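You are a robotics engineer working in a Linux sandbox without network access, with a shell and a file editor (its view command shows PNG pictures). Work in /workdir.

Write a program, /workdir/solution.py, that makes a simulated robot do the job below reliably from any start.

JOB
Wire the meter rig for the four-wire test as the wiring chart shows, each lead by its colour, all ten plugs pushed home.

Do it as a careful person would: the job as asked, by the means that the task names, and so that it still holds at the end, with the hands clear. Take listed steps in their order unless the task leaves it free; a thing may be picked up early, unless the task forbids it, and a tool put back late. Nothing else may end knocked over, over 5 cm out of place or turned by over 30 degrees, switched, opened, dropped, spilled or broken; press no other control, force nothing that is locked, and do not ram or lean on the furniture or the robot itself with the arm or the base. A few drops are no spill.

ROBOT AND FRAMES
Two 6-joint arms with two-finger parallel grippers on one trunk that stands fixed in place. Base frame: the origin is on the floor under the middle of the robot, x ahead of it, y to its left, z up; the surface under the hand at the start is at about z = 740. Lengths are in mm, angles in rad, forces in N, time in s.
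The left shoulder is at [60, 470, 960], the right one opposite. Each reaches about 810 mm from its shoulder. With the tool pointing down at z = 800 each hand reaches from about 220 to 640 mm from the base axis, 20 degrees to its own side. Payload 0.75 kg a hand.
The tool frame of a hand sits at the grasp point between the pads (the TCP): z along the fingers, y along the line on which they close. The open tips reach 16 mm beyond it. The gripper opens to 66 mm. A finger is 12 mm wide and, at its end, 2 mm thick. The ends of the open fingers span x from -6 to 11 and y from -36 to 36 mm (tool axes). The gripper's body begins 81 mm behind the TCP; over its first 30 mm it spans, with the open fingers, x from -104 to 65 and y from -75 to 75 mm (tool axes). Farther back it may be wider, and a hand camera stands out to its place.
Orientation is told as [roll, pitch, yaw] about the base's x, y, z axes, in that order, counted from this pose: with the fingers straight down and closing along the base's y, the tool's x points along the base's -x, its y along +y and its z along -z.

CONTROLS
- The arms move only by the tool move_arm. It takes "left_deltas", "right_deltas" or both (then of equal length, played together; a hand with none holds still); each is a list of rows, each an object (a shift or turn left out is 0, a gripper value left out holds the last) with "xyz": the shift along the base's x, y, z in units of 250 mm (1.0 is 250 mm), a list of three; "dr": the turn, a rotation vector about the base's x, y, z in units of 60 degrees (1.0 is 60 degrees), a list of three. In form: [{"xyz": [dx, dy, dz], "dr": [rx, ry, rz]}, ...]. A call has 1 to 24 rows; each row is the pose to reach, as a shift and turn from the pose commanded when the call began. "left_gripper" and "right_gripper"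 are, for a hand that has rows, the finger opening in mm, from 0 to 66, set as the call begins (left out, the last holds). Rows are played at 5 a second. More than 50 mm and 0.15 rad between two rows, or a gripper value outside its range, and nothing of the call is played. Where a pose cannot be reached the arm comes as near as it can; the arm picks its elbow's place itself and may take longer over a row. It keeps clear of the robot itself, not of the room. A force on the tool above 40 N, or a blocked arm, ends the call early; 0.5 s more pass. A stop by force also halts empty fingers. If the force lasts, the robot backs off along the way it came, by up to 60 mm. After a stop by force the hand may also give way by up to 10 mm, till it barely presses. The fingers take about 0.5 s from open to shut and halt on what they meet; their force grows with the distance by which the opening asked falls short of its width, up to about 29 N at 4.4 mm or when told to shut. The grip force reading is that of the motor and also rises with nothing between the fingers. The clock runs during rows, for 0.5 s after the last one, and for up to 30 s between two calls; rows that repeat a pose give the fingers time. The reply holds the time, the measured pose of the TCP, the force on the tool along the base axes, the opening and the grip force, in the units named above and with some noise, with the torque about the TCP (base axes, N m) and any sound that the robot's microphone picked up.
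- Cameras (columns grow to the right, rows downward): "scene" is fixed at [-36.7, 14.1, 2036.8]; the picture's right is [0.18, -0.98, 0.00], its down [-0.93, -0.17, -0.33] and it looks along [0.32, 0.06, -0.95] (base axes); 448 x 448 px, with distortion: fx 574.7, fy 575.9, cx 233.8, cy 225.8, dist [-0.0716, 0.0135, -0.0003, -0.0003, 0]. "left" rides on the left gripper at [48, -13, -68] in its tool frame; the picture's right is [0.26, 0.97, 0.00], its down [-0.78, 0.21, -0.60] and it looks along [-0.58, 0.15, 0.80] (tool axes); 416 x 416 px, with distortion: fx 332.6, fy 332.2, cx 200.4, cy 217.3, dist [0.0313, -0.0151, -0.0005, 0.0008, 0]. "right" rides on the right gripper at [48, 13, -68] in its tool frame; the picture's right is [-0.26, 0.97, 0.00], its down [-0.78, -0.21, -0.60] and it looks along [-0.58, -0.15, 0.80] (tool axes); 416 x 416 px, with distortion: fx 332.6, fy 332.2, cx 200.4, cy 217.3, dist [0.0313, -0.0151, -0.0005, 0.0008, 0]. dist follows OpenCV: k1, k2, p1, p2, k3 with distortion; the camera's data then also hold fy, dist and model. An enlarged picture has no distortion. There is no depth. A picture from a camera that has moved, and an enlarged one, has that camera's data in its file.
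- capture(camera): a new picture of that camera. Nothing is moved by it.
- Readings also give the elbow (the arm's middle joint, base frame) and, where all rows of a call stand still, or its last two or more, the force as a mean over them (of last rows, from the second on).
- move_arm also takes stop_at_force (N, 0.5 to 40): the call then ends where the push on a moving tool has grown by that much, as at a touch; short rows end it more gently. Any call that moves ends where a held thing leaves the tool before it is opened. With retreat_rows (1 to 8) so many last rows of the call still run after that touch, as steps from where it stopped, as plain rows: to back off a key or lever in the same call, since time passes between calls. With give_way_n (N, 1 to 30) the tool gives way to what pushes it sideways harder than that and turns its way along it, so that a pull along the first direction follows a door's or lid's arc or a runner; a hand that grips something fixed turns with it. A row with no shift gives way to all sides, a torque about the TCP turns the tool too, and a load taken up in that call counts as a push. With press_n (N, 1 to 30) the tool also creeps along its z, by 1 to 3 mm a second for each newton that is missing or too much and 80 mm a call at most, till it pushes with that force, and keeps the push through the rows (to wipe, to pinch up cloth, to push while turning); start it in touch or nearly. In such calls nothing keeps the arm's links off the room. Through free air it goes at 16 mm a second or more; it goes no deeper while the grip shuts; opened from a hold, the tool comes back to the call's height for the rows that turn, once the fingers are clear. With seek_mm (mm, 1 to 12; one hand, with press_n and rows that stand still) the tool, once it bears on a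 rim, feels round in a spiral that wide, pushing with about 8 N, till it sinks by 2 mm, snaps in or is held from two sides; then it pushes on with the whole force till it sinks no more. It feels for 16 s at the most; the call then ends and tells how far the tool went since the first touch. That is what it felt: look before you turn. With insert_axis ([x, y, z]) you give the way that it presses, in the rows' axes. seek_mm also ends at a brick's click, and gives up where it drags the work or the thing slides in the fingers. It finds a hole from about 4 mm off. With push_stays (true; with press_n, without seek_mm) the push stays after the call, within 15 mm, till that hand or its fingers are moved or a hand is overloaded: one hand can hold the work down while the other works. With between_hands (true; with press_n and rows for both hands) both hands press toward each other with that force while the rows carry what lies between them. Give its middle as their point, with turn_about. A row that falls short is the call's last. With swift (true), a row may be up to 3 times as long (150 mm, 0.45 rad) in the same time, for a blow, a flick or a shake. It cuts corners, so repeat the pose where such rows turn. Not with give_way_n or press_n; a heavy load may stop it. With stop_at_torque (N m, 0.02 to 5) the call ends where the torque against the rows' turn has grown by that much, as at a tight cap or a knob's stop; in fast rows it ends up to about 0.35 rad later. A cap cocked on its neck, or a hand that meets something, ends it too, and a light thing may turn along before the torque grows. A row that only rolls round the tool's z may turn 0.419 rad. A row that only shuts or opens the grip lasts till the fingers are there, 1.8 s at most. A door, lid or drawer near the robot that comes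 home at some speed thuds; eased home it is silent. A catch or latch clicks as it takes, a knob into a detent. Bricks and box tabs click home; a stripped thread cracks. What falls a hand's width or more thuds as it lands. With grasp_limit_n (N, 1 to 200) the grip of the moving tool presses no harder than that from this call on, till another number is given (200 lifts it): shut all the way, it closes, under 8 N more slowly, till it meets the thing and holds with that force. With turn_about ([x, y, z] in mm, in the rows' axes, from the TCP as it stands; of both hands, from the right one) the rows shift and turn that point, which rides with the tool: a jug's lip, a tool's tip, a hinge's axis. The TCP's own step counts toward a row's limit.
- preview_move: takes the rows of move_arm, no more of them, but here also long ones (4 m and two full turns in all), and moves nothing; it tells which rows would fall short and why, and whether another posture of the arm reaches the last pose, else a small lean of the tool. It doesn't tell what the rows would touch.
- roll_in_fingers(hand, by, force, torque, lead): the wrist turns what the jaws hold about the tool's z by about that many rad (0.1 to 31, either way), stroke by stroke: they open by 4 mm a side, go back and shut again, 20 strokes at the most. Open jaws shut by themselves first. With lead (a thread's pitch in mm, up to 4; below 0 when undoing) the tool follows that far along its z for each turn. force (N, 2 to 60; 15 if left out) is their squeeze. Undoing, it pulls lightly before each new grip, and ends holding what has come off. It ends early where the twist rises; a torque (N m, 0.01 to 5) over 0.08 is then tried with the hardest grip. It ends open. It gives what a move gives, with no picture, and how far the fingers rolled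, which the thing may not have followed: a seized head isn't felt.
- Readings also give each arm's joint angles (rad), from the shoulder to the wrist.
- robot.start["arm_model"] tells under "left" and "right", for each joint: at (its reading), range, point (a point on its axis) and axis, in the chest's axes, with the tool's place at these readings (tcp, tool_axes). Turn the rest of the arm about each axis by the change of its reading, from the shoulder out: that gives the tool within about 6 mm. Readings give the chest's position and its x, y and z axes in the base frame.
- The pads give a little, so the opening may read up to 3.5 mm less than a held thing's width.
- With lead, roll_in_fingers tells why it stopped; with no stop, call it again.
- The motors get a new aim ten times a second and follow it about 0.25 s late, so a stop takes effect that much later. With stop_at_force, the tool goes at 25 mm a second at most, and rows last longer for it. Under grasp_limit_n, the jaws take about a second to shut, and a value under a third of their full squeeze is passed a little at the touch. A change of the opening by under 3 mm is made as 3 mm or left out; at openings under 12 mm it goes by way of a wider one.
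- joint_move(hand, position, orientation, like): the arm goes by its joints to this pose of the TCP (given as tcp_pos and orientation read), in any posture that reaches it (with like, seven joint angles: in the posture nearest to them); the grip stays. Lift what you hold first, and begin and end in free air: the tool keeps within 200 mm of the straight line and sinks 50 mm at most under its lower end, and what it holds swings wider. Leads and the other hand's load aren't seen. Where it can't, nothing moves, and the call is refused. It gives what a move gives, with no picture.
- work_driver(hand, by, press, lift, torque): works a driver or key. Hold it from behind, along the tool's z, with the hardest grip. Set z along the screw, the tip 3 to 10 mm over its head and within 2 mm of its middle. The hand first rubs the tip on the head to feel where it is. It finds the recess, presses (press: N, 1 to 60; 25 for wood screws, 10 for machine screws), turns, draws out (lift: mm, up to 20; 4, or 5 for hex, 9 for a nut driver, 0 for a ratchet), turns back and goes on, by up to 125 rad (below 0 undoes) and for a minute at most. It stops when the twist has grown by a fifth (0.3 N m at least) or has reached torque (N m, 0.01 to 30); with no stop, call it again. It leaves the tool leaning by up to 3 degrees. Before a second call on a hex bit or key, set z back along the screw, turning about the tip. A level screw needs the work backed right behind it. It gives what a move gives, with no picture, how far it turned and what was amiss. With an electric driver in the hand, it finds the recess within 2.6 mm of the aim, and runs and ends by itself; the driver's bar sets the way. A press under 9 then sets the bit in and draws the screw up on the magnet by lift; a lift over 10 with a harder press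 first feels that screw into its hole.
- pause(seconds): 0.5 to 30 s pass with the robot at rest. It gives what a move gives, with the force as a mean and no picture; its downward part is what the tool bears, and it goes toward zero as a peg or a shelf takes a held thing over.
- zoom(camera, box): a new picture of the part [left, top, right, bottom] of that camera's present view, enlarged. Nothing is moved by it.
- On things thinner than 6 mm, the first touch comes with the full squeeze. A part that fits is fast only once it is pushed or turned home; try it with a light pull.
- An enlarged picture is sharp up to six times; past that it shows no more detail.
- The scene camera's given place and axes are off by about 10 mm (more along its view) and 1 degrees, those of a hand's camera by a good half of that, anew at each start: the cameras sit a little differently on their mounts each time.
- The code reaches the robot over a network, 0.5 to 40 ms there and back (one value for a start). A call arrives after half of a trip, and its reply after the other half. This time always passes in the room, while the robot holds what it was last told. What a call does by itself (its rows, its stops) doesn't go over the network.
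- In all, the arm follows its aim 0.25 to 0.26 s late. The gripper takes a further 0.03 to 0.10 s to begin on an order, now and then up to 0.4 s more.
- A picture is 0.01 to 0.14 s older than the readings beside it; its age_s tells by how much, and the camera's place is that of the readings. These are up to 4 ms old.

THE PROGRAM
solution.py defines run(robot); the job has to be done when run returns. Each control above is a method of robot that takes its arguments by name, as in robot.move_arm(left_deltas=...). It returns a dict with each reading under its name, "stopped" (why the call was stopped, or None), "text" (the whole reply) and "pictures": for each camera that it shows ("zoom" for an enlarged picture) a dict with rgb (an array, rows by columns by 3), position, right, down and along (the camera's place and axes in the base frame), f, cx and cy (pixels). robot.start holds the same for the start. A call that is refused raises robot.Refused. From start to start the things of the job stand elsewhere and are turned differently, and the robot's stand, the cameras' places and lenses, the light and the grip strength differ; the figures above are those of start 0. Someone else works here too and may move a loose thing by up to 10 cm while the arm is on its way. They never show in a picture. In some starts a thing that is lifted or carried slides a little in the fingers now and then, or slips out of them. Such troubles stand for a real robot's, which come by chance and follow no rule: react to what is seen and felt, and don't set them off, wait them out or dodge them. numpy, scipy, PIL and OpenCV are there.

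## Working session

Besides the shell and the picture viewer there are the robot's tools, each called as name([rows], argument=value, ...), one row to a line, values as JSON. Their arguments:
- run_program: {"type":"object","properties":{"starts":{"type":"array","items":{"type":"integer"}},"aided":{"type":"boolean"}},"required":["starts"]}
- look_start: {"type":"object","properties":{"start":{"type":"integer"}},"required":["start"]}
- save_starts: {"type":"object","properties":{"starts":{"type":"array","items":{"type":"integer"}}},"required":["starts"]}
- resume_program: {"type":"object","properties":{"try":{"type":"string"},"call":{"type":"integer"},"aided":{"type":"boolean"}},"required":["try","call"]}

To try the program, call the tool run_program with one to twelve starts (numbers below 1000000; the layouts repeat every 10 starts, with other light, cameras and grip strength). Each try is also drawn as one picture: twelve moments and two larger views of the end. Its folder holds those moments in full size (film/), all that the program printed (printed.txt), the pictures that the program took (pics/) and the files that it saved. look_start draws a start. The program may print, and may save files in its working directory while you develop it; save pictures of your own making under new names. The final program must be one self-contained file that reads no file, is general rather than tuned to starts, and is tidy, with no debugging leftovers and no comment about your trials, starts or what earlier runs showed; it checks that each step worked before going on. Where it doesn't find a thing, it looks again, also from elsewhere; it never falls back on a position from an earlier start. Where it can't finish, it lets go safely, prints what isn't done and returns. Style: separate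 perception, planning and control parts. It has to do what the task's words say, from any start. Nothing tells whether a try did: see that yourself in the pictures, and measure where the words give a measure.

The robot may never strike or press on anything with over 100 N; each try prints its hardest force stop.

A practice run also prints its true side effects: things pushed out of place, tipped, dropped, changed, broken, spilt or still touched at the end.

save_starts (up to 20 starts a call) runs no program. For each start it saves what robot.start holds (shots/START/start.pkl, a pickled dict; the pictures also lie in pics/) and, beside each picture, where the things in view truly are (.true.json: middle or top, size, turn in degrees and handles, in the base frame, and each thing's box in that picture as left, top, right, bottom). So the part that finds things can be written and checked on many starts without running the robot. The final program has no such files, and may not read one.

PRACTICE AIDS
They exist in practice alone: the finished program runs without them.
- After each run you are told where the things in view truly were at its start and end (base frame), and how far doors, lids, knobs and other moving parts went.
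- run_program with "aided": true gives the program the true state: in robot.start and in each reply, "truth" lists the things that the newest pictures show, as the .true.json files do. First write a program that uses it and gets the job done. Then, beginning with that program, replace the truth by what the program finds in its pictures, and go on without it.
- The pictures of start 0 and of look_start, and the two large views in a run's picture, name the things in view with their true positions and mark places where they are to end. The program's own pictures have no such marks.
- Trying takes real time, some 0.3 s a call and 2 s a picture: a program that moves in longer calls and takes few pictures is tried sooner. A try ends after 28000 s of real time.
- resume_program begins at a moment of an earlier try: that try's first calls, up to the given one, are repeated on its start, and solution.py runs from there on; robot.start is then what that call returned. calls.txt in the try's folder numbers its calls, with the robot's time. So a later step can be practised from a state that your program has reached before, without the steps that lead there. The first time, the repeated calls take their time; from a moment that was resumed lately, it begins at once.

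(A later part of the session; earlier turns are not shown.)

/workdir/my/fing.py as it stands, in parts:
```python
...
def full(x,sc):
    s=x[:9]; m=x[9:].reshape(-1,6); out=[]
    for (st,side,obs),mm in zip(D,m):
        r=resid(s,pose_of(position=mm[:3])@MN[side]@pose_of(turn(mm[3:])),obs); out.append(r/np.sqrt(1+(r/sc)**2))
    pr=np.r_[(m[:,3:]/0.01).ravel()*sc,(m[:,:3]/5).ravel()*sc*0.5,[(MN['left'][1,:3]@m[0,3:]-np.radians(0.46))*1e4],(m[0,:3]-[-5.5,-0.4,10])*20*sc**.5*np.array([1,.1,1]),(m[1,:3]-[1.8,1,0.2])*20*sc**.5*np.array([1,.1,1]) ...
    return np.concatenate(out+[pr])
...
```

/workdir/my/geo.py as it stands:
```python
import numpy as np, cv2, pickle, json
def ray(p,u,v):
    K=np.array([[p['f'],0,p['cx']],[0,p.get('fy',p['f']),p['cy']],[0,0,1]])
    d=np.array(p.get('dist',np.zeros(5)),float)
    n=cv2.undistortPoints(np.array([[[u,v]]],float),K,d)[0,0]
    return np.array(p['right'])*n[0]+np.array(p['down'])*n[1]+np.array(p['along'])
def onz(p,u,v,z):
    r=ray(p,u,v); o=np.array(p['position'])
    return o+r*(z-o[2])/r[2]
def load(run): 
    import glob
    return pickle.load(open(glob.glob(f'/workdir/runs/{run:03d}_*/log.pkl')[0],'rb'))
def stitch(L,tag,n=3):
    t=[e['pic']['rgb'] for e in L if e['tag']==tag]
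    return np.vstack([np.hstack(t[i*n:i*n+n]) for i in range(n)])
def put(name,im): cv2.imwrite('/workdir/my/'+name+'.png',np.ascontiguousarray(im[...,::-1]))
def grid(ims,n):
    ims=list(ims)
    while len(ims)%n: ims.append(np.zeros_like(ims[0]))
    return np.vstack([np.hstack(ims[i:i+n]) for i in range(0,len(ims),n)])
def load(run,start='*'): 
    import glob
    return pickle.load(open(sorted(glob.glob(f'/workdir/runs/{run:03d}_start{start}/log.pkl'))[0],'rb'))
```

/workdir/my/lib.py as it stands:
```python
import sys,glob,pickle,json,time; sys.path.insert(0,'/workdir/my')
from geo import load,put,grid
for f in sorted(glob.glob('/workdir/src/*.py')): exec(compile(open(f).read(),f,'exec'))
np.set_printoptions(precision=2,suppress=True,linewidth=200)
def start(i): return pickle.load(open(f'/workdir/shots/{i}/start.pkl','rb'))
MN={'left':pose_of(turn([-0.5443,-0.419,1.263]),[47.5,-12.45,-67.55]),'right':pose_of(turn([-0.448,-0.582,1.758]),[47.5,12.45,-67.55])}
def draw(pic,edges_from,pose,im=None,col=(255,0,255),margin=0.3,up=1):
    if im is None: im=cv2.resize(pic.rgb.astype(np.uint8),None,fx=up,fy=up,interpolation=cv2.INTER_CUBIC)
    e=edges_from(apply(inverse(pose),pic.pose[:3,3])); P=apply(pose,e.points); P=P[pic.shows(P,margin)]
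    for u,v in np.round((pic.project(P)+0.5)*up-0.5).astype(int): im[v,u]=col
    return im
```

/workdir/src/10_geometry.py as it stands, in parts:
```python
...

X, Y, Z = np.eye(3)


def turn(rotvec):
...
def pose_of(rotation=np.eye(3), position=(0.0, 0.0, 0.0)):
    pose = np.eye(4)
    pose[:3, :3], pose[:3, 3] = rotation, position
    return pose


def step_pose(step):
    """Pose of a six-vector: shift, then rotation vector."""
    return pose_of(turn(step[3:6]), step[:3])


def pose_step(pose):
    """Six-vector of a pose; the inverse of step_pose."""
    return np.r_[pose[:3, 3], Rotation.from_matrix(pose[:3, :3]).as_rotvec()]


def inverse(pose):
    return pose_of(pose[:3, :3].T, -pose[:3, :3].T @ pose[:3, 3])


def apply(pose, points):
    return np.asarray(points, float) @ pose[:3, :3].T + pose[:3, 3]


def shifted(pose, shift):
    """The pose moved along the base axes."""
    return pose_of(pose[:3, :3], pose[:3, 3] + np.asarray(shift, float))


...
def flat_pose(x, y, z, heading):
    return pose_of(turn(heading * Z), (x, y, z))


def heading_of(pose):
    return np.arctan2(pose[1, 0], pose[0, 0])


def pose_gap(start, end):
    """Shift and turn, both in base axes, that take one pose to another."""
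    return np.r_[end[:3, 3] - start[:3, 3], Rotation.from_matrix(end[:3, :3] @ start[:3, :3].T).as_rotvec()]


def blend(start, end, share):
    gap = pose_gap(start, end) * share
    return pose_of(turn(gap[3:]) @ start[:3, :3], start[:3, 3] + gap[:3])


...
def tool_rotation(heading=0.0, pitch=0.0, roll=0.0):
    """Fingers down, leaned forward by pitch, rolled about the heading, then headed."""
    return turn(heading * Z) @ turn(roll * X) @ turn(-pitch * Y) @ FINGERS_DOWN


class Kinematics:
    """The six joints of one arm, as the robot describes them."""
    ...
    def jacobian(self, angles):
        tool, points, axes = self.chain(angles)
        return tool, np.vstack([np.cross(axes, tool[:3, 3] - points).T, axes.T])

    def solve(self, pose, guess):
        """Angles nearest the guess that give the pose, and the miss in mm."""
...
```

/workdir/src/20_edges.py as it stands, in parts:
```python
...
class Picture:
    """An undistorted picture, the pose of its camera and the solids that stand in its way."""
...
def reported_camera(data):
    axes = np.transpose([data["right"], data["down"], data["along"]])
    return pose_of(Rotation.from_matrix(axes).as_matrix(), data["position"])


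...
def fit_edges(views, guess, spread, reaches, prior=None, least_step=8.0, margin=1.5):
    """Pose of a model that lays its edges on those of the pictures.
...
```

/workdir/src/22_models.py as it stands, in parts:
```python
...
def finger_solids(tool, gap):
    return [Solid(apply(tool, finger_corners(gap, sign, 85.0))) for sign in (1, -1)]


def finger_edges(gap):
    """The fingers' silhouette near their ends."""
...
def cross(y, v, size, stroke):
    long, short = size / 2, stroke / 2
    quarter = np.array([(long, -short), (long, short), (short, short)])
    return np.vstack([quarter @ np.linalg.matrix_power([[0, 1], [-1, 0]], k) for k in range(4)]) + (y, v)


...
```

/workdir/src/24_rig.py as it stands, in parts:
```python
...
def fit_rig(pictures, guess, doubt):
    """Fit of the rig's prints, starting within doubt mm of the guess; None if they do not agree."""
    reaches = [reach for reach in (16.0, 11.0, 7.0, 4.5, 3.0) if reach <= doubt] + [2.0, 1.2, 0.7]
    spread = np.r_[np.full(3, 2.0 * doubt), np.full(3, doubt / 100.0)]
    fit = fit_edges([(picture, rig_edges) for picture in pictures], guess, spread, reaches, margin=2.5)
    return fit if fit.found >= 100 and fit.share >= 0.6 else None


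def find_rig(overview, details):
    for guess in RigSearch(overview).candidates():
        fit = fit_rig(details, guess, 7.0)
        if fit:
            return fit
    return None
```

```bash
cd /workdir && cat > my/t_mv.py <<'E'
exec(open('my/lib.py').read())
MV=pickle.load(open('runs/006_start0/mv.pkl','rb'))
last=None
for m in MV:
    if m['tag']=='view':
        print(m['side'],m['cp'],'elbow',round(m['q'][2],2),'f',m['f'],'lag',(m['qc']-m['q'])*1000,'dq',None if last is None else np.sign(m['q']-last['q']))
    last=m
E
python3 my/t_mv.py
```

```text
left [440. 230. 880.] elbow 1.8 f [ 0.8 -0.6  5.3] lag [ 1.07 10.02  0.1  -5.8  -2.96  6.32] dq None
left [470. 230. 830.] elbow 1.87 f [ 1.4 -0.6  6.1] lag [ 1.04 10.49 -4.78 -4.67  2.71  8.69] dq [ 1.  1.  1. -1. -1.  1.]
left [480. 230. 900.] elbow 1.39 f [-12.2   5.9  -1.3] lag [  2.03   9.66 -15.74  -8.87   5.59   6.91] dq [-1.  1. -1.  1.  1. -1.]
left [430. 230. 840.] elbow 2.05 f [ 9.3 -7.7 -4.8] lag [  3.33  -6.98 -14.01  -4.29  12.77   9.93] dq [ 1. -1.  1. -1. -1.  1.]
left [480. 230. 800.] elbow 1.88 f [-10.    4.1   4. ] lag [ -0.8   14.27 -22.75 -11.23  13.66  11.12] dq [-1.  1. -1.  1.  1. -1.]
left [450. 230. 850.] elbow 1.92 f [ 9.2 -6.  -5.7] lag [ -3.31 -12.91  -6.61  17.09   5.09 -13.74] dq [ 1. -1.  1. -1.  1.  1.]
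left [440. 150. 880.] elbow 1.57 f [-8.7  8.   0. ] lag [ -2.59  12.09 -18.7    3.82   9.25  -1.34] dq [ 1.  1. -1.  1.  1. -1.]
left [470. 150. 830.] elbow 1.63 f [ 1.8 -2.4  5. ] lag [  1.58  11.78 -11.6    1.51   4.58   2.77] dq [ 0.  1.  1. -1. -1.  1.]
left [480. 150. 900.] elbow 1.11 f [-14.8  10.3  -1.3] lag [  2.95  10.6  -19.27  -4.77   6.17   0.82] dq [-1.  1. -1.  1.  1. -1.]
left [430. 150. 840.] elbow 1.82 f [11.  -9.8 -4.9] lag [  0.75 -14.33  -8.35   0.97   3.76   1.57] dq [ 1. -1.  1. -1. -1.  1.]
left [480. 150. 800.] elbow 1.7 f [-6.7  4.3  3.4] lag [ -2.42  12.55 -24.6   -2.96  12.63  -1.18] dq [-1.  1. -1.  1. -1. -1.]
left [450. 150. 850.] elbow 1.7 f [ 2.9 -2.5 -7.2] lag [ -4.88 -17.06 -20.32  17.91   9.97 -20.28] dq [ 1. -1.  1. -1.  1.  1.]
left [440.  70. 880.] elbow 1.23 f [-10.3  12.7  -0.7] lag [ -3.65  10.59 -24.17  12.09  10.49 -11.55] dq [ 1.  1. -1.  1.  1. -1.]
left [470.  70. 830.] elbow 1.3 f [ 1.1 -2.   4.5] lag [  0.44  13.9  -19.35   7.52  11.35  -1.88] dq [ 0.  1.  1. -1. -1.  1.]
left [480.  70. 900.] elbow 0.6 f [-18.1  17.7  -2.2] lag [  3.88  24.68 -54.7   -1.69  34.49  -1.18] dq [-1.  1. -1.  1.  1. -1.]
left [430.  70. 840.] elbow 1.52 f [  9.5 -12.8  -4.2] lag [  0.98 -16.68 -10.97  -5.02   7.14   8.95] dq [ 1. -1.  1. -1. -1.  1.]
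left [480.  70. 800.] elbow 1.43 f [-9.1  7.7  2.5] lag [ -0.57   9.1  -21.35  14.45   4.88 -15.91] dq [-1.  1. -1.  1. -1. -1.]
left [450.  70. 850.] elbow 1.4 f [ 1.4 -0.6 -8.2] lag [ -4.48 -21.88 -24.29  16.44  14.91 -11.97] dq [ 1. -1. -1. -1.  1.  1.]
left [440.   0. 880.] elbow 0.76 f [-12.1  18.   -0.8] lag [ -1.1    9.89 -28.45  10.43  16.72  -5.23] dq [ 1.  1. -1.  1.  1. -1.]
left [470.   0. 830.] elbow 0.88 f [ 2.4 -2.9  4.7] lag [ -0.19  17.78 -31.06   6.51  19.45  -3.84] dq [ 1.  1.  1. -1. -1.  1.]
left [430.   0. 840.] elbow 1.18 f [ 11.2 -18.1  -5.9] lag [ -1.27 -22.2  -19.49  15.37  14.07 -14.02] dq [ 1. -1.  1.  1. -1. -1.]
left [480.   0. 800.] elbow 1.12 f [-9.9 11.5  4.2] lag [ -1.57  13.77 -37.17  16.96  16.17 -17.8 ] dq [-1.  1. -1.  1. -1. -1.]
left [450.   0. 850.] elbow 1.0 f [ 0.2 -0.2 -6.7] lag [ -3.54 -23.79 -22.63  15.42  10.5  -14.15] dq [ 1. -1. -1. -1.  1.  1.]
right [ 440. -150.  880.] elbow 1.58 f [-8.8 -9.3  1.1] lag [  2.54  16.9  -27.74  -8.26  11.39  11.69] dq [ 1. -1.  1. -1. -1.  1.]
right [ 470. -150.  830.] elbow 1.63 f [2.3 1.9 4.9] lag [  6.73  18.56 -17.6   -7.53  16.7   13.8 ] dq [ 0.  1.  1. -1. -1.  1.]
right [ 480. -150.  900.] elbow 1.11 f [-15.  -10.8  -2. ] lag [  3.05   8.4  -16.23 -11.91   1.22   7.84] dq [-1.  1. -1.  1.  1. -1.]
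right [ 430. -150.  840.] elbow 1.82 f [ 9.1  9.9 -4.4] lag [  5.9   -7.54 -10.41 -17.07   3.95  18.59] dq [ 1. -1.  1. -1. -1.  1.]
right [ 480. -150.  800.] elbow 1.7 f [-8.5 -5.4  3.6] lag [  1.66  18.33 -26.73 -13.23   7.89  13.05] dq [-1.  1. -1.  1. -1. -1.]
right [ 450. -150.  850.] elbow 1.71 f [ 1.7  1.7 -8.9] lag [ -2.72  -8.27 -26.36   5.88  10.12  -8.25] dq [ 1. -1.  1. -1.  1.  1.]
right [440. -90. 880.] elbow 1.34 f [ -8.4 -10.    0. ] lag [  3.21  18.03 -27.84  -4.73  16.37   7.89] dq [ 1.  1. -1.  1.  1. -1.]
right [470. -90. 830.] elbow 1.4 f [0.8 1.8 4.3] lag [  2.34  18.42 -17.52  -1.01  13.58   4.56] dq [ 1.  1.  1. -1. -1.  1.]
right [480. -90. 900.] elbow 0.76 f [-10.7  -9.6  -1.7] lag [  2.41   7.57 -18.72 -11.84   5.53   3.22] dq [-1.  1. -1.  1.  1. -1.]
right [430. -90. 840.] elbow 1.6 f [11.6 13.  -5.4] lag [  2.74 -11.63 -10.84 -12.03   8.07  13.87] dq [ 1. -1.  1. -1. -1.  1.]
right [480. -90. 800.] elbow 1.52 f [-9.6 -7.5  3.7] lag [  2.91  17.04 -31.    -8.06  12.61   6.77] dq [-1.  1. -1.  1. -1. -1.]
right [450. -90. 850.] elbow 1.49 f [ 0.8  0.  -7.6] lag [ -0.52 -11.79 -30.91   1.08  18.92   3.61] dq [ 1. -1. -1. -1.  1.  1.]
right [440. -30. 880.] elbow 1.0 f [-12.3 -15.1  -1.1] lag [  0.73  16.43 -30.01   0.69  16.66  -0.59] dq [ 1.  1. -1.  1.  1. -1.]
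right [470. -30. 830.] elbow 1.09 f [1.1 1.5 3.7] lag [  3.72  19.53 -23.37  -5.8   13.71   8.73] dq [ 1.  1.  1. -1. -1.  1.]
right [430. -30. 840.] elbow 1.34 f [10.6 15.6 -5.3] lag [  3.89 -15.72 -15.83  -5.67  10.51   3.72] dq [ 1. -1.  1.  1. -1. -1.]
right [480. -30. 800.] elbow 1.28 f [-11.1 -10.    3.6] lag [  1.02  17.43 -37.29  -8.21  13.87   8.41] dq [-1.  1. -1.  1. -1. -1.]
right [450. -30. 850.] elbow 1.2 f [ 2.1  3.9 -7.2] lag [ -1.59 -12.79 -31.97  10.58  16.6   -8.88] dq [ 1. -1. -1. -1.  1.  1.]
```

```bash
cd /workdir && cat > my/t_mv2.py <<'E'
exec(open('my/lib.py').read())
MV=pickle.load(open('runs/006_start0/mv.pkl','rb'))
for side in ('left','right'):
    K=Kinematics(start(0),side)
    M=[m for m in MV if m['side']==side and m['tag']=='id']
    T=[];Lg=[]
    for m in M:
        q,_=K.solve(pose_of(m['R'],m['p']),m['q']); qc,_=K.solve(pose_of(m['cR'],m['cp']),m['q'])
        J=K.jacobian(q)[1]; T.append(J[:3].T@m['f']/1000+J[3:].T@np.array(m['t'])); Lg.append(qc-q)
    T=np.array(T);Lg=np.array(Lg)
    for j in range(6):
        a=np.polyfit(Lg[:,j],T[:,j],1); print(side,j,'kp',a[0].round(1),'lag sd mrad',(Lg[:,j].std()*1e3).round(2),'tau sd',T[:,j].std().round(3),'mean',T[:,j].mean().round(3),'res',np.std(T[:,j]-np.polyval(a,Lg[:,j])).round(3))
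E
python3 my/t_mv2.py; grep -v "^\[" runs/005_start0/printed.txt | head -40
```

```text
left 0 kp -14.3 lag sd mrad 1.62 tau sd 0.54 mean -0.034 res 0.54
left 1 kp -8.1 lag sd mrad 13.02 tau sd 1.025 mean 0.631 res 1.02
left 2 kp -400.3 lag sd mrad 8.05 tau sd 3.491 mean 0.512 res 1.347
left 3 kp -11.2 lag sd mrad 3.47 tau sd 0.202 mean 0.05 res 0.198
left 4 kp 207.5 lag sd mrad 6.32 tau sd 2.222 mean 0.186 res 1.794
left 5 kp 5.7 lag sd mrad 4.27 tau sd 0.069 mean 0.006 res 0.064
right 0 kp -72.8 lag sd mrad 2.39 tau sd 0.515 mean 0.263 res 0.485
right 1 kp 2.1 lag sd mrad 12.19 tau sd 1.236 mean 0.972 res 1.236
right 2 kp -353.2 lag sd mrad 9.09 tau sd 3.55 mean -1.209 res 1.519
right 3 kp -2.7 lag sd mrad 4.37 tau sd 0.17 mean 0.013 res 0.169
right 4 kp 195.9 lag sd mrad 6.01 tau sd 2.254 mean -1.207 res 1.922
right 5 kp 4.9 lag sd mrad 4.86 tau sd 0.052 mean 0.002 res 0.046
left cmd [429.2 284.7 806. ] p [428.2 285.1 810.8] rpy [-0.005 -0.012  0.215] f [ 1.8 -0.7  5.2] gap 40.0
20 left cmd [429.2 284.7 776. ] p [428.8 285.  781.2] rpy [-0.005 -0.013  0.218] f [ 1.5 -1.5  6.1] gap 40.0
10 left cmd [429.2 284.7 766. ] p [428.6 285.3 771.3] rpy [-0.005 -0.013  0.218] f [1.1 0.1 5.4] gap 40.0
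6 left cmd [429.2 284.7 762. ] p [428.8 285.1 767.6] rpy [-0.007 -0.014  0.218] f [ 1.9 -0.5  5.3] gap 40.0
2 left cmd [429.2 284.7 758. ] p [428.3 285.  763.5] rpy [-0.005 -0.012  0.218] f [ 1.7 -0.5  3.8] gap 40.0
-2 left cmd [429.2 284.7 754. ] p [428.  285.5 758.5] rpy [-0.004 -0.011  0.224] f [ 0.2 -0.7  4.1] gap 40.0
-6 left cmd [429.2 284.7 750. ] p [428.  285.6 755.8] rpy [-0.004 -0.011  0.224] f [-1.6  1.2  8.4] gap 39.6
-10 left cmd [429.2 284.7 746. ] p [428.2 285.4 755.5] rpy [-0.005 -0.011  0.224] f [-5.9  3.4 17.8] gap 39.2
left cmd [429.2 284.7 748. ] p [428.2 285.3 755.6] rpy [-0.005 -0.011  0.224] f [-6.1  3.3 14.8] gap 39.2
closed left cmd [429.2 284.7 748. ] p [428.  282.3 755.6] rpy [-0.009 -0.015  0.222] f [-6.   1.8 10.4] gap 10.8 28.8
lifted left cmd [429.2 284.7 778. ] p [423.2 286.3 770.8] rpy [0.01  0.009 0.227] f [ 6.  -3.7 -9. ] gap 10.8
left cmd [425.1 283.7 805.5] p [421.8 286.7 801.6] rpy [ 0.012 -0.255  0.225] f [ 9.7 -4.9 -5.8] gap 40.0
20 left cmd [425.1 283.7 775.5] p [425.4 284.5 780.6] rpy [-0.005 -0.272  0.23 ] f [ 1.9 -0.5  5.2] gap 40.0
10 left cmd [425.1 283.7 765.5] p [425.  284.4 769.9] rpy [-0.004 -0.272  0.23 ] f [ 1.1 -0.6  4.6] gap 40.0
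6 left cmd [425.1 283.7 761.5] p [425.  284.2 766.3] rpy [-0.005 -0.274  0.229] f [ 2.1 -1.2  4.5] gap 40.0
2 left cmd [425.1 283.7 757.5] p [424.3 284.9 761.8] rpy [-0.004 -0.272  0.23 ] f [-0.7 -0.4  5.7] gap 40.0
-2 left cmd [425.1 283.7 753.5] p [424.4 284.8 758.8] rpy [-0.002 -0.272  0.227] f [-1.7  0.1  8.7] gap 39.6
-6 left cmd [425.1 283.7 749.5] p [424.8 284.3 758.6] rpy [-0.002 -0.277  0.218] f [-3.8  0.2 17.5] gap 38.9
left cmd [425.1 283.7 751.5] p [424.7 284.3 758.6] rpy [-0.002 -0.277  0.218] f [-3.2  1.  16.1] gap 38.9
closed left cmd [425.1 283.7 751.5] p [424.7 281.9 758.6] rpy [-0.009 -0.279  0.222] f [-3.3  0.7 10.3] gap 10.8 28.9
lifted left cmd [425.1 283.7 781.5] p [420.1 285.4 775.2] rpy [ 0.01  -0.257  0.222] f [ 5.3 -3.1 -9.3] gap 10.8
left cmd [421.4 282.9 803.9] p [419.1 291.  805.8] rpy [ 0.028 -0.522  0.211] f [ 7.4 -6.1 -8. ] gap 40.0
20 left cmd [421.4 282.9 773.9] p [422.5 288.8 785.6] rpy [ 0.007 -0.537  0.221] f [ 0.3 -1.2  6. ] gap 40.0
left cmd [421.4 282.9 775.9] p [422.  289.  785.3] rpy [ 0.009 -0.536  0.22 ] f [ 2.1 -1.7  0.4] gap 40.0
closed left cmd [421.4 282.9 775.9] p [421.8 289.3 785.1] rpy [ 0.007 -0.536  0.223] f [ 2.  -1.5  1.8] gap 0.0 23.0
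lifted left cmd [421.4 282.9 805.9] p [417.5 291.8 805.5] rpy [ 0.03  -0.517  0.211] f [ 2.1 -0.3 -8.8] gap 0.0
right cmd [ 453.3 -230.1  806. ] p [ 451.5 -230.2  809.8] rpy [ 0.014 -0.007 -0.316] f [2.9 2.6 3.1] gap 40.0
20 right cmd [ 453.3 -230.1  776. ] p [ 451.9 -229.5  781.8] rpy [ 0.017 -0.01  -0.314] f [1.3 2.  5.5] gap 40.0
10 right cmd [ 453.3 -230.1  766. ] p [ 452.1 -229.4  771.8] rpy [ 0.016 -0.009 -0.314] f [1.8 1.9 4.2] gap 40.0
6 right cmd [ 453.3 -230.1  762. ] p [ 451.8 -229.5  767.8] rpy [ 0.016 -0.009 -0.314] f [1.2 0.3 3.7] gap 40.0
2 right cmd [ 453.3 -230.1  758. ] p [ 451.8 -229.6  763.8] rpy [ 0.015 -0.009 -0.316] f [1.5 0.4 5. ] gap 40.0
-2 right cmd [ 453.3 -230.1  754. ] p [ 451.6 -229.8  760.3] rpy [ 0.015 -0.009 -0.316] f [1.  1.4 4. ] gap 40.0
-6 right cmd [ 453.3 -230.1  750. ] p [ 451.8 -229.6  756.7] rpy [ 0.015 -0.009 -0.316] f [0.6 0.8 6.5] gap 40.0
-10 right cmd [ 453.3 -230.1  746. ] p [ 452.  -229.4  756.7] rpy [ 0.017 -0.011 -0.316] f [-2.2 -1.4 14. ] gap 40.3
right cmd [ 453.3 -230.1  748. ] p [ 452.  -229.4  756.7] rpy [ 0.017 -0.011 -0.316] f [-3.6 -1.9 13.8] gap 40.3
closed right cmd [ 453.3 -230.1  748. ] p [ 452.5 -237.3  756.3] rpy [ 0.005 -0.007 -0.327] f [-4.9 -5.5 16. ] gap 11.2 28.7
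lifted right cmd [ 453.3 -230.1  778. ] p [ 446.4 -234.2  769.1] rpy [-0.009  0.007 -0.316] f [ 3.5  2.6 -7.3] gap 10.8
right cmd [ 449.4 -228.9  805.5] p [ 445.7 -230.9  799.4] rpy [-0.003 -0.255 -0.309] f [11.9  8.4 -6. ] gap 40.0
20 right cmd [ 449.4 -228.9  775.5] p [ 449.  -229.4  781.3] rpy [ 0.014 -0.269 -0.314] f [3.  0.8 4.7] gap 40.0
10 right cmd [ 449.4 -228.9  765.5] p [ 448.7 -229.5  771.7] rpy [ 0.012 -0.269 -0.314] f [1.6 2.4 4.7] gap 40.0
```

```bash
cd /workdir && cat > src/30_calibration.py <<'E'
# ======================================================================
# Perception: where the hands, their cameras and the rig truly are
# ======================================================================


def reported_tool(reply, side):
    rotation = Rotation.from_euler("xyz", reply[f"{side}_orientation"]).as_matrix() @ FINGERS_DOWN
    return pose_of(rotation, reply[f"{side}_tcp_pos"])


def whitener(fit, floor, frame=np.eye(4)):
    """Matrix that scales a step of the fitted pose to unit noise, adding a floor of noise in a frame."""
    rotation, position = frame[:3, :3], frame[:3, 3]
    carry = np.block([[rotation, np.cross(position, rotation.T).T], [np.zeros((3, 3)), rotation]])
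    covariance = np.linalg.inv(fit.information + 1e-6 * np.eye(6)) + carry @ np.diag(np.square(floor)) @ carry.T
    return np.linalg.inv(np.linalg.cholesky(covariance))


class ArmModel:
    """One arm's joint readings are off by constant offsets, and its camera is off its told mount."""

    def __init__(self, start, side):
        self.kinematics = Kinematics(start, side)
        self.offsets = np.zeros(6)
        self.told_mount = inverse(reported_tool(start, side)) @ reported_camera(start["pictures"][side])
        self.told_count = 1
        self.mount = self.told_mount.copy()

    def tool(self, angles):
        return self.kinematics.forward(angles + self.offsets)

    def solve(self, pose, guess):
        angles, miss = self.kinematics.solve(pose, guess + self.offsets)
        return angles - self.offsets, miss

    def note_mount(self, tool, camera):
        """Average the rounding out of the told mount."""
        self.told_count += 1
        self.told_mount = blend(self.told_mount, inverse(tool) @ camera, 1.0 / self.told_count)

    def angles_at(self, camera, guess):
        """The joint readings that go with a reported camera pose."""
        return self.kinematics.solve(camera @ inverse(self.told_mount), guess)[0]


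Sighting = namedtuple("Sighting", "side camera angles rig whitener")


class Calibration:
    """Fits joint offsets, camera mounts and the rig's pose to what the hand cameras have seen."""

    def __init__(self, start):
        self.arms = {side: ArmModel(start, side) for side in SIDES}
        self.fingers, self.sightings, self.rig = {}, [], None

    @property
    def mat_z(self):
        return self.rig[2, 3] + RIG_FOOT

    def socket(self, index):
        """The pose of a plug that is home in a socket."""
        return self.rig @ pose_of(position=SOCKET_Y[index] * Y)

    def add_fingers(self, side, fit):
        """Take the tool's pose as seen from its camera."""
        self.fingers[side] = fit.pose, whitener(fit, [0.1] * 3 + [0.003] * 3)
        self.arms[side].mount = inverse(fit.pose)

    def add_sighting(self, side, picture, fit):
        seen = inverse(picture.pose) @ fit.pose
        noise = whitener(fit, [0.15] * 3 + [0.001] * 3, inverse(seen))
        self.sightings.append(Sighting(side, picture.told, picture.angles, seen, noise))
        if self.rig is None:
            self.rig = flat_pose(*fit.pose[:2, 3], SOCKET_Z, heading_of(fit.pose))

    def solve(self):
        """Update the estimates; returns each sighting's remaining miss in units of its noise."""
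        angles = [self.arms[s.side].angles_at(s.camera, s.angles) for s in self.sightings]

        def unpack(change):
            arms = {side: (self.arms[side].offsets + part[:6], self.arms[side].mount @ step_pose(part[6:]))
                    for side, part in zip(SIDES, change[6:].reshape(2, 12))}
            return self.rig @ step_pose(change[:6]), arms

        def misses(change):
            rig, arms = unpack(change)
            parts = []
            for sighting, reading in zip(self.sightings, angles):
                offsets, mount = arms[sighting.side]
                camera = self.arms[sighting.side].kinematics.forward(reading + offsets) @ mount
                parts.append(sighting.whitener @ pose_step(inverse(camera @ sighting.rig) @ rig))
            for side, (offsets, mount) in arms.items():
                tool, noise = self.fingers.get(side, (inverse(self.arms[side].mount), np.eye(6)))
                parts += [noise @ pose_step(inverse(mount @ tool)), offsets / 0.03]
            return np.concatenate(parts + [rig[2, :2] / 0.001, [(rig[2, 3] - SOCKET_Z) / 5.0]])

        scale = np.r_[POSE_SCALE, np.tile(np.r_[np.full(6, 0.005), POSE_SCALE], 2)]
        change = np.zeros(30)
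        for _ in range(3):
            miss = misses(change)
            slopes = np.transpose([misses(change + 0.01 * step) - miss for step in np.diag(scale)]) / 0.01
            weights = np.ones(len(miss))
            for _ in range(4):
                step = np.linalg.lstsq(slopes * weights[:, None], -miss * weights, rcond=None)[0]
                weights = 1.0 / np.sqrt(1.0 + ((miss + slopes @ step) / 4.0) ** 2)
            change += step * scale
            if np.abs(step).max() < 1.0:
                break
        left = np.linalg.norm(misses(change)[:6 * len(angles)].reshape(-1, 6), axis=1)
        self.rig, arms = unpack(change)
        for side, (offsets, mount) in arms.items():
            self.arms[side].offsets, self.arms[side].mount = offsets, mount
        return left
E
cat > src/50_hand.py <<'E'
# ======================================================================
# Control: one hand
# ======================================================================


class Trouble(Exception):
    """A step did not work."""


class Hand:
    """Moves one hand to true poses, leading each joint by the lag of its friction."""

    ROW_TURN, ROWS = 0.10, 24
    STILL = 0.0004

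    def __init__(self, robot, side, model):
        self.robot, self.side, self.model = robot, side, model
        self.read(robot.start)
        self.aim = self.angles.copy()
        self.lag = np.array([0.0015, 0.014, 0.008, 0.0035, 0.0035, 0.0035])

    def read(self, reply):
        self.reported = reported_tool(reply, self.side)
        rounded = np.array(reply[f"{self.side}_joint angles"])[Kinematics.MOVING]
        self.angles = self.model.kinematics.solve(self.reported, rounded)[0]
        self.gap = reply[f"{self.side}_finger_gap"]
        self.force = np.array(reply[f"{self.side}_ft_force"])

    @property
    def pose(self):
        return self.model.tool(self.angles)

    def look(self, box=(0, 0, PICTURE_SIZE, PICTURE_SIZE)):
        """A picture of that part of the hand camera's view."""
        data = self.robot.zoom(camera=self.side, box=[int(edge) for edge in box])["pictures"]["zoom"]
        told = reported_camera(data)
        angles = self.model.angles_at(told, self.angles)
        tool = self.model.tool(angles)
        picture = Picture(data, tool @ self.model.mount, finger_solids(tool, self.gap))
        picture.told, picture.angles, picture.tool = told, angles, tool
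        return picture

    def look_closely(self):
        """The whole view in four enlarged parts."""
        half = PICTURE_SIZE // 2
        return [self.look((left, top, left + half, top + half)) for left in (0, half) for top in (0, half)]

    def play(self, aims, gap=None, **options):
        """Command these joint angles row by row; returns the last reply."""
        forward = self.model.kinematics.forward
        for first in range(0, len(aims), self.ROWS):
            chunk = aims[first:first + self.ROWS]
            gaps = [pose_gap(forward(self.aim), forward(aim)) for aim in chunk]
            options[f"{self.side}_deltas"] = [{"xyz": (g[:3] / 250.0).tolist(), "dr": (g[3:] * 3 / np.pi).tolist()}
                                              for g in gaps]
            if gap is not None:
                options[f"{self.side}_gripper"] = float(gap)
            reply = self.robot.move_arm(**options)
            self.read(reply)
            self.aim = np.array(self.angles if reply["stopped"] else chunk[-1])
            if reply["stopped"]:
                break
        return reply

    def path(self, poses, pace):
        """Joint angles along straight lines through the poses, slowing down toward the last."""
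        path, start = [self.angles], self.pose
        for end in poses:
            gap = pose_gap(start, end)
            count = int(np.ceil(max(np.linalg.norm(gap[:3]) / pace, np.linalg.norm(gap[3:]) / self.ROW_TURN, 1e-6)))
            shares = np.arange(1, count + 1) / count
            if end is poses[-1] and count > 1:
                shares = np.r_[shares[:-1], 1.0 - 0.3 / count, 1.0]
            for share in shares:
                angles, miss = self.model.solve(blend(start, end, share), path[-1])
                if miss > 1.0:
                    raise Trouble(f"the {self.side} arm cannot reach {end[:3, 3].round()}")
                path.append(angles)
            start = end
        return np.array(path)

    def move(self, *poses, pace=30.0, hold=0, gap=None):
        """Go through the poses in free air, and learn the lag from where the joints come to rest."""
        path = self.path(poses, pace)
        way, aims = np.zeros(6), []
        for before, angles in zip(path, path[1:]):
            way = np.where(np.abs(angles - before) > self.STILL, np.sign(angles - before), way)
            aims.append(angles + way * self.lag)
        reply = self.play(aims + aims[-1:] * hold, gap)
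        if reply["stopped"]:
            raise Trouble(f"the {self.side} arm was stopped: {reply['stopped']}")
        short = (path[-1] - self.angles) * np.abs(way)
        self.aim -= 0.6 * short
        self.lag += 0.25 * way * short

    def miss(self, pose, point):
        """How far a point of the tool frame lies from where the pose would have it."""
        return apply(pose, point) - apply(self.pose, point)
E
cat >> src/10_geometry.py <<'E'
E
python3 - <<'E'
s=open('/workdir/src/10_geometry.py').read()
s=s.replace("X, Y, Z = np.eye(3)\n","X, Y, Z = np.eye(3)\nPOSE_SCALE = np.array([1.0, 1.0, 1.0, 0.005, 0.005, 0.005])\n")
open('/workdir/src/10_geometry.py','w').write(s)
E
cat > build.sh <<'E'
#!/bin/bash
# usage: build.sh [extra files appended after src]
cd /workdir
python3 - "$@" <<'P'
import glob,sys
parts=[open(f).read().strip('\n') for f in sorted(glob.glob('src/*.py'))+sys.argv[1:]]
open('solution.py','w').write('\n\n\n'.join(parts)+'\n')
P
python3 -c "import ast;ast.parse(open('/workdir/solution.py').read())" && wc -l solution.py
E
chmod +x build.sh
cat > exp/spy.py <<'E'
import pickle, time
np.set_printoptions(precision=2, suppress=True, linewidth=200)
class Spy:
    """records every call (dev only)"""
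    def __init__(s, robot):
        s.r = robot; s.start = robot.start; s.Refused = robot.Refused; s.log = []; s.tag = ''
    def __getattr__(s, name):
        def call(**kw):
            out = getattr(s.r, name)(**kw)
            s.log.append((name, kw, out, s.tag))
            return out
        return call
    def save(s, **extra):
        pickle.dump(dict(start=s.start, log=s.log, **extra), open('log.pkl', 'wb'))
E
cat > exp/e6.py <<'E'
def calibrate(robot, cal, hands):
    for side, sg in SIDES.items():
        hands[side].move(pose_of(tool_rotation(0, 0.1), (330, 330 * sg, 980)), gap=66)
    for side, sg in SIDES.items():
        h = hands[side]
        h.move(pose_of(tool_rotation(-0.15 * sg, 0.25), (350, 30 + 130 * sg, 920)), hold=2)
        tiles = h.look_closely()
        views = []
        for p in tiles:
            views.append((Picture(dict(rgb=p.rgb, f=p.f, cx=p.centre[0], cy=p.centre[1]), np.eye(4)), finger_edges(h.gap)))
        f = fit_edges(views, inverse(h.model.mount), [8, 8, 8, .012, .012, .012], [14, 10, 6, 4, 2, 1, 0.6, 0.4, 0.4])
        print(side, 'fingers', f.found, f.share, inverse(f.pose)[:3, 3] - h.model.told_mount[:3, 3])
        cal.add_fingers(side, f)
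        tiles = h.look_closely()
        fit = find_rig(h.look(), tiles)
        print('rig', fit.found, fit.share, fit.pose[:3, 3])
        cal.add_sighting(side, tiles[0], fit); cal.solve()
        V = [(-90, 150, 90, 0, 15, 0), (-50, 190, 55, -20, 25, 0), (-40, 110, 110, 20, 5, 0), (-130, 60, 60, -25, 20, 0), (-45, 30, 55, 0, 25, 20),
             (-45, -60, 55, 0, 30, 35), (-140, -20, 70, 10, 30, 5), (-45, 100, 50, 0, 20, 30), (-45, 200, 45, 0, 20, 0)]
        for (x, y, z, yaw, pitch, roll) in V:
            y = y * sg - cal.rig[1, 3] * 0.7
            T = cal.rig @ pose_of(tool_rotation(np.radians(yaw * sg), np.radians(pitch), -sg * np.radians(roll)), (x, y, z))
            q, miss = h.model.solve(T, h.angles)
            if miss > 0.1 or q[2] < 0.7: print('skip', q, miss); continue
            h.move(T, hold=2)
            tiles = h.look_closely(); h.model.note_mount(h.reported, tiles[0].told)
            fit = fit_rig(tiles, cal.rig, 7.0)
            if not fit: print('nofit'); continue
            pt = apply(inverse(cal.rig), h.pose[:3, 3]) * Y
            cal.add_sighting(side, tiles[0], fit); before = apply(fit.pose, pt) - apply(cal.rig, pt); t0 = time.process_time()
            left = cal.solve()
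            print(side, 'el', q[2].round(2), fit.found, round(fit.share, 2), 'pred', before, 'res', left[-1].round(1), 'servo', h.miss(T, np.zeros(3)), 'f', h.force, round(time.process_time() - t0, 2))
        print('lag', h.lag * 1e3)
        h.move(pose_of(tool_rotation(0, 0.1), (330, 330 * sg, 980)))
    print(left); print('rig', pose_step(cal.rig) * [1, 1, 1, 57.3, 57.3, 57.3])
    for side in SIDES: print(np.degrees(cal.arms[side].offsets), cal.arms[side].mount[:3, 3] - cal.arms[side].told_mount[:3, 3])


def run(robot):
    robot = Spy(robot)
    cal = Calibration(robot.start)
    hands = {s: Hand(robot, s, cal.arms[s]) for s in SIDES}
    S = []
    try:
        calibrate(robot, cal, hands)
        rng = np.random.default_rng(1)
        for side, sg in SIDES.items():
            h = hands[side]
            for k in range(8):
                y = rng.uniform(-40, 220)
                T = pose_of(tool_rotation(0, 0.4, -sg * np.radians(np.clip((120 - y) / 4, 0, 35))), (cal.rig[0, 3] - rng.uniform(40, 100), sg * y, 830))
                h.move(shifted(T, (-10, 0, 40)))
                out = []
                for it in range(4):
                    h.move(T, pace=15); out.append(h.miss(T, np.zeros(3)))
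                    S.append(dict(side=side, k=k, it=it, q=h.angles, want=h.model.solve(T, h.angles)[0], aim=h.aim.copy(), lag=h.lag.copy()))
                if k % 4 == 3:
                    for it in range(3):
                        h.read(robot.pause(seconds=1.5)); out.append(h.miss(T, np.zeros(3)))
                print(side, *[o.round(1) for o in out])
            print('lag', h.lag * 1e3)
            h.move(pose_of(tool_rotation(0, 0.1), (330, 330 * sg, 980)))
    finally:
        robot.save(S=S)
E
./build.sh exp/spy.py exp/e6.py
```

```text
851 solution.py
```

run_program(starts=[0,6], aided=true)

```text
start 0: the program ran to its end; ended at 182 s after 208 calls; force stops 0; side effects: none; picture: runs/008_start0/film.png
truly, at the start (base frame, mm): black patch lead middle [307.0, 218.0, 744.0]; black plug middle [428.0, 198.0, 746.0], turned -111.0 degrees; black plug middle [406.0, 139.0, 746.0], turned -116.0 degrees; red patch lead middle [290.0, -97.0, 743.0]; red plug middle [404.0, -46.0, 746.0], turned -79.0 degrees; red plug middle [415.0, -107.0, 746.0], turned -84.0 degrees; yellow patch lead middle [353.0, -165.0, 742.0]; yellow plug middle [478.0, -171.0, 746.0], turned -108.0 degrees; yellow plug middle [459.0, -232.0, 746.0], turned -108.0 degrees; green patch lead middle [310.0, 281.0, 742.0]; green plug middle [416.0, 347.0, 746.0], turned -72.0 degrees; green plug middle [435.0, 286.0, 746.0], turned -77.0 degrees; blue patch lead middle [309.0, 12.0, 742.0]; blue plug middle [409.0, 88.0, 746.0], turned -67.0 degrees; blue plug middle [433.0, 29.0, 746.0], turned -67.0 degrees
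truly, at the end (base frame, mm): black patch lead middle [307.0, 218.0, 744.0]; black plug middle [428.0, 198.0, 746.0], turned -111.0 degrees; black plug middle [406.0, 139.0, 746.0], turned -116.0 degrees; red patch lead middle [290.0, -97.0, 743.0]; red plug middle [404.0, -46.0, 746.0], turned -79.0 degrees; red plug middle [415.0, -107.0, 746.0], turned -84.0 degrees; yellow patch lead middle [353.0, -165.0, 742.0]; yellow plug middle [478.0, -171.0, 746.0], turned -108.0 degrees; yellow plug middle [459.0, -232.0, 746.0], turned -108.0 degrees; green patch lead middle [310.0, 281.0, 742.0]; green plug middle [416.0, 347.0, 746.0], turned -72.0 degrees; green plug middle [435.0, 286.0, 746.0], turned -77.0 degrees; blue patch lead middle [309.0, 12.0, 742.0]; blue plug middle [409.0, 88.0, 746.0], turned -67.0 degrees; blue plug middle [433.0, 29.0, 746.0], turned -67.0 degrees; steel bridge middle [355.0, -485.0, 745.0], turned -86.0 degrees
[4.4 4.1 1.6] 0.13
right el 0.96 698 1.0 pred [0.72 0.27 0.68] res 3.2 servo [-4.91  0.06  0.1 ] f [-14.8 -15.5  -2.1] 0.14
right el 1.53 770 0.99 pred [-0.12  0.12 -0.24] res 2.2 servo [0.49 2.3  5.33] f [ 9.7 15.  -5.1] 0.08
right el 1.34 554 1.0 pred [ 0.45 -0.28 -0.02] res 1.6 servo [ 1.18 -1.65 -1.72] f [ -9.5 -13.    2.9] 0.09
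right el 1.14 894 1.0 pred [ 0.06 -0.15  0.16] res 1.2 servo [0.76 0.43 2.79] f [ -9.3 -13.3   4.4] 0.07
right el 1.06 840 0.97 pred [-0.14  0.54  0.28] res 2.9 servo [-0.18  0.62  0.75] f [ -5.6 -15.4   0. ] 0.1
right el 1.68 755 0.99 pred [-0.39  0.29 -0.14] res 1.7 servo [ 1.27 -0.2   2.41] f [ 7.5  5.5 -1.1] 0.1
right el 1.69 247 0.69 pred [ 0.69  0.03 -1.47] res 25.7 servo [ 2.02 -1.48 -2.21] f [ 9.2  7.9 -6.1] 0.1
lag [1.52 5.41 5.09 3.77 3.7  4.74]
[ 2.54  1.61  1.99  5.33  4.08  2.3   4.8   4.48  3.39  3.78  0.96  3.07  2.84  4.53  2.11  1.64  1.89  2.83  1.78 25.69]
rig [510.86  56.57 776.49   0.19  -0.23   0.58]
[-0.82 -0.48  0.17  1.17  2.24  2.76] [-5.59 -0.46 10.23]
[ 0.18  0.05 -0.24  0.84  0.1  -4.48] [ 2.49  2.26 -2.32]
left [ 2.4 -4.5  2.8] [-1.7  0.8 -0.5] [ 0.1 -0.2  1.1] [-1.3  0.4 -0.5]
left [ 0.1  1.  -1.4] [0.3 0.6 0.3] [ 0.7 -0.9  1.2] [-0.8  0.5  0.3]
left [ 0.4 -1.1 -3.5] [ 0.9 -0.  -0.5] [0.1 1.1 0.8] [-0.4  1.3  0.7]
left [ 1.2 -0.8 -2.5] [ 0.1 -0.   0.4] [1.2 1.1 0.6] [-0.4 -0.8 -0.3] [-1.1 -1.3 -0.6] [-1.  -1.4 -0.7] [-1.  -1.4 -0.8]
left [-1.2 -1.  -0.9] [-0.   0.1 -0.4] [-0.5 -0.4  0.4] [ 0.4 -1.7  2. ]
left [ 1.7  0.3 -1.2] [0.3 0.9 0.3] [ 0.1 -0.5  0.5] [1.5 0.2 0.2]
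left [-0.1 -0.5  0.8] [-0.5  0.7  0.2] [ 0.2 -0.5  1. ] [-0.2 -0.9  0.8]
left [-1.1 -1.4 -0.8] [-0.  -0.5 -0.3] [0.6 0.5 0.3] [ 0.4  0.7 -0.4] [ 0.4  0.9 -1.1] [ 0.1  1.1 -1.6] [-0.2  1.2 -1.9]
lag [ 1.63 16.7   6.08  0.75  4.99  0.58]
right [-0.2 -0.4  1. ] [-1.1 -0.4  0.5] [3.  2.4 6.1] [-0.9 -0.2 -0.3]
right [ 0.3  0.9 -3.8] [-1.1 -0.  -0.6] [1.1 2.3 2.9] [-0.5 -0.2 -0.7]
right [ 1.7  2.6 -1.1] [-1.2 -0.5 -0.8] [-1.1  0.9 -0.3] [ 1.1 -0.8 -0.1]
right [0.3 0.2 0.2] [0.5 0.1 0.4] [ 0.2 -0.5  0.3] [-1.1  0.5 -0.8] [-1.4 -0.1 -1.7] [-1.5 -0.3 -2.5] [-2.  -0.7 -3. ]
right [3.7 2.8 2. ] [-0.5  0.2 -0.7] [ 0.1 -1.   0.2] [0.5 1.5 0.3]
right [-1.4 -0.9 -2. ] [-0.7  0.3 -0.7] [0.2 0.2 0.3] [0.1 0.3 0.2]
right [ 0.1 -1.2  0.3] [-1.  -0.3 -0.8] [1.4 0.6 1.8] [-0.4  1.7  1.4]
right [ 1.2  0.2 -1.1] [-0.2  1.7  2.6] [-0.2 -0.2 -1.1] [-0.6 -0.9 -1.5] [-0.1 -1.  -1. ] [ 0.1 -0.9 -0.7] [ 0.2 -0.8 -0.4]
lag [ 1.79 14.99  3.9   2.3   0.71  1.5 ]

start 6: the program ran to its end; ended at 175 s after 208 calls; force stops 0; side effects: none; picture: runs/008_start6/film.png
truly, at the start (base frame, mm): black patch lead middle [296.0, 127.0, 742.0]; black plug middle [398.0, 199.0, 746.0], turned -69.0 degrees; black plug middle [420.0, 140.0, 746.0], turned -69.0 degrees; red patch lead middle [257.0, -133.0, 742.0]; red plug middle [354.0, -53.0, 746.0], turned -65.0 degrees; red plug middle [380.0, -111.0, 746.0], turned -65.0 degrees; yellow patch lead middle [321.0, -291.0, 742.0]; yellow plug middle [401.0, -194.0, 746.0], turned -54.0 degrees; yellow plug middle [438.0, -246.0, 746.0], turned -54.0 degrees; green patch lead middle [259.0, 314.0, 742.0]; green plug middle [384.0, 330.0, 746.0], turned -98.0 degrees; green plug middle [375.0, 266.0, 746.0], turned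 -98.0 degrees; blue patch lead middle [270.0, 76.0, 744.0]; blue plug middle [394.0, 98.0, 746.0], turned -94.0 degrees; blue plug middle [388.0, 35.0, 746.0], turned -95.0 degrees
truly, at the end (base frame, mm): black patch lead middle [296.0, 127.0, 742.0]; black plug middle [398.0, 199.0, 746.0], turned -69.0 degrees; black plug middle [420.0, 140.0, 746.0], turned -69.0 degrees; red patch lead middle [257.0, -133.0, 742.0]; red plug middle [354.0, -53.0, 746.0], turned -65.0 degrees; red plug middle [380.0, -111.0, 746.0], turned -65.0 degrees; yellow patch lead middle [321.0, -291.0, 742.0]; yellow plug middle [401.0, -194.0, 746.0], turned -54.0 degrees; yellow plug middle [438.0, -246.0, 746.0], turned -54.0 degrees; green patch lead middle [259.0, 314.0, 742.0]; green plug middle [384.0, 330.0, 746.0], turned -98.0 degrees; green plug middle [375.0, 266.0, 746.0], turned -98.0 degrees; blue patch lead middle [270.0, 76.0, 744.0]; blue plug middle [394.0, 98.0, 746.0], turned -94.0 degrees; blue plug middle [388.0, 35.0, 746.0], turned -95.0 degrees; steel bridge middle [305.0, -485.0, 745.0], turned -86.0 degrees
.7 1.7 4.6] 0.14
right el 1.21 690 1.0 pred [ 1.26  0.27 -0.05] res 5.4 servo [-1.12 -0.99  0.36] f [ -7.9 -10.1  -1. ] 0.14
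right el 1.66 726 1.0 pred [-0.7  -0.18  0.11] res 3.0 servo [-1.77  2.84  4.09] f [ 8.  13.8 -4.2] 0.08
right el 1.51 545 1.0 pred [ 0.77 -1.82 -0.33] res 4.6 servo [ 2.08  0.46 -2.02] f [ -7.3 -10.1   3.7] 0.17
right el 1.31 847 1.0 pred [ 0.03 -2.05  0.64] res 7.5 servo [ 0.62 -1.26  2.41] f [ -6.  -10.9   4.9] 0.07
right el 1.17 796 0.98 pred [ 0.34 -0.1   0.97] res 2.4 servo [-1.52  0.22 -1.66] f [-2.7 -9.7  1.6] 0.1
right el 1.85 737 0.99 pred [-0.47 -0.53 -0.28] res 3.6 servo [-0.64 -0.83  0.32] f [10.2  9.8 -6.4] 0.1
right el 1.86 340 0.99 pred [-0.68  0.46  0.43] res 3.6 servo [ 1.8   0.95 -2.41] f [ 9.6  8.2 -7. ] 0.1
lag [1.48 9.13 5.88 6.39 3.93 5.33]
[2.24 1.26 2.95 8.11 5.27 1.66 3.35 5.67 4.73 3.13 1.09 3.69 3.8  7.03 2.81 3.81 7.81 2.68 3.53 3.58]
rig [463.6   49.72 776.99   0.01  -0.02   0.01]
[-0.32 -0.63  0.57  1.34 -0.97  1.6 ] [  5.    -4.43 -15.04]
[ 0.64  0.33 -0.29 -2.35  0.81 -3.79] [  6.43   5.58 -15.09]
left [-0.6  1.2 -1.9] [-0.3  0.3 -0.9] [-0.8 -0.2 -0.5] [ 0.6 -0.3  1.2]
left [-0.2 -1.3  0.6] [-0.3 -0.7  0.1] [-0.3 -0.3 -0.1] [ 1.5  1.6 -0.5]
left [ 0.4  1.3 -4.3] [-1.   1.3 -0.4] [ 0.  -0.6  1.2] [ 0.5 -0.3  1.1]
left [ 1.7 -3.   0.5] [ 0.1 -0.2 -0. ] [-1.2 -0.3 -0.3] [ 0.1 -1.7  0.2] [ 0.3 -1.3 -0.1] [ 0.3 -1.4 -0.5] [ 0.3 -1.2 -0.7]
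left [-0.1  0.7 -0.6] [0.2 0.5 0.5] [0.  0.3 0.5] [0.  0.4 0.3]
left [ 0.9 -2.9 -0.6] [ 1.4 -1.   1.6] [-0.3 -0.8  0.1] [-0.6  0.  -0.6]
left [-0.3  1.4 -1.3] [0.3 0.3 0.3] [ 0.7 -0.5  0.9] [ 0.4 -0.6  0.7]
left [ 0.1  0.3 -1.6] [-0.6 -1.3  1.4] [-0.9 -0.9  0.6] [-0.6  1.4 -1.9] [-0.8  2.2 -3.4] [-0.7  2.6 -4.1] [-0.8  2.5 -4.6]
lag [ 1.66 15.27  1.1   1.61  0.24 -2.7 ]
right [ 1.7 -0.5  0.1] [0.  0.2 0.6] [-1.6 -0.1 -1. ] [-1.  -2.1 -2. ]
right [ 1.1  1.2 -1.2] [0.2 0.9 0.2] [-0.4 -0.4 -0.2] [-0.8 -0.7 -0.6]
right [ 0.1 -1.2 -2.6] [-0.4  1.2  0.2] [ 1.  -0.1  0.5] [-0.3 -0.4 -0.3]
right [ 0.9  0.5 -1. ] [0.4 2.5 2.2] [-0.7  0.6  0.6] [ 0.3 -0.3  0.2] [ 0.  -0.7 -1.2] [-0.1 -0.9 -1.7] [-0.2 -1.3 -2.4]
right [2.4 2.3 1.3] [0.8 0.  1.1] [-0.2 -1.  -0.8] [-2.1  0.6 -0.1]
right [1.2 0.5 0.5] [-0.7  0.1 -0.1] [ 0.9 -0.9  0.4] [1.2 0.4 1.7]
right [-1.  -0.9 -1.4] [-0.3  1.3  1.1] [ 0.1  0.5 -0.2] [-0.6  0.5  0.1]
right [ 0.6 -1.4 -0.3] [-0.1  0.1 -0.4] [-0.5 -0.2 -0.6] [ 1.2 -0.6  0.5] [ 1.2 -0.5  0.5] [ 1.3 -0.4  0.5] [ 1.3 -0.3  0.5]
lag [ 2.42 13.47  6.43  0.02  1.95 -1.44]
```

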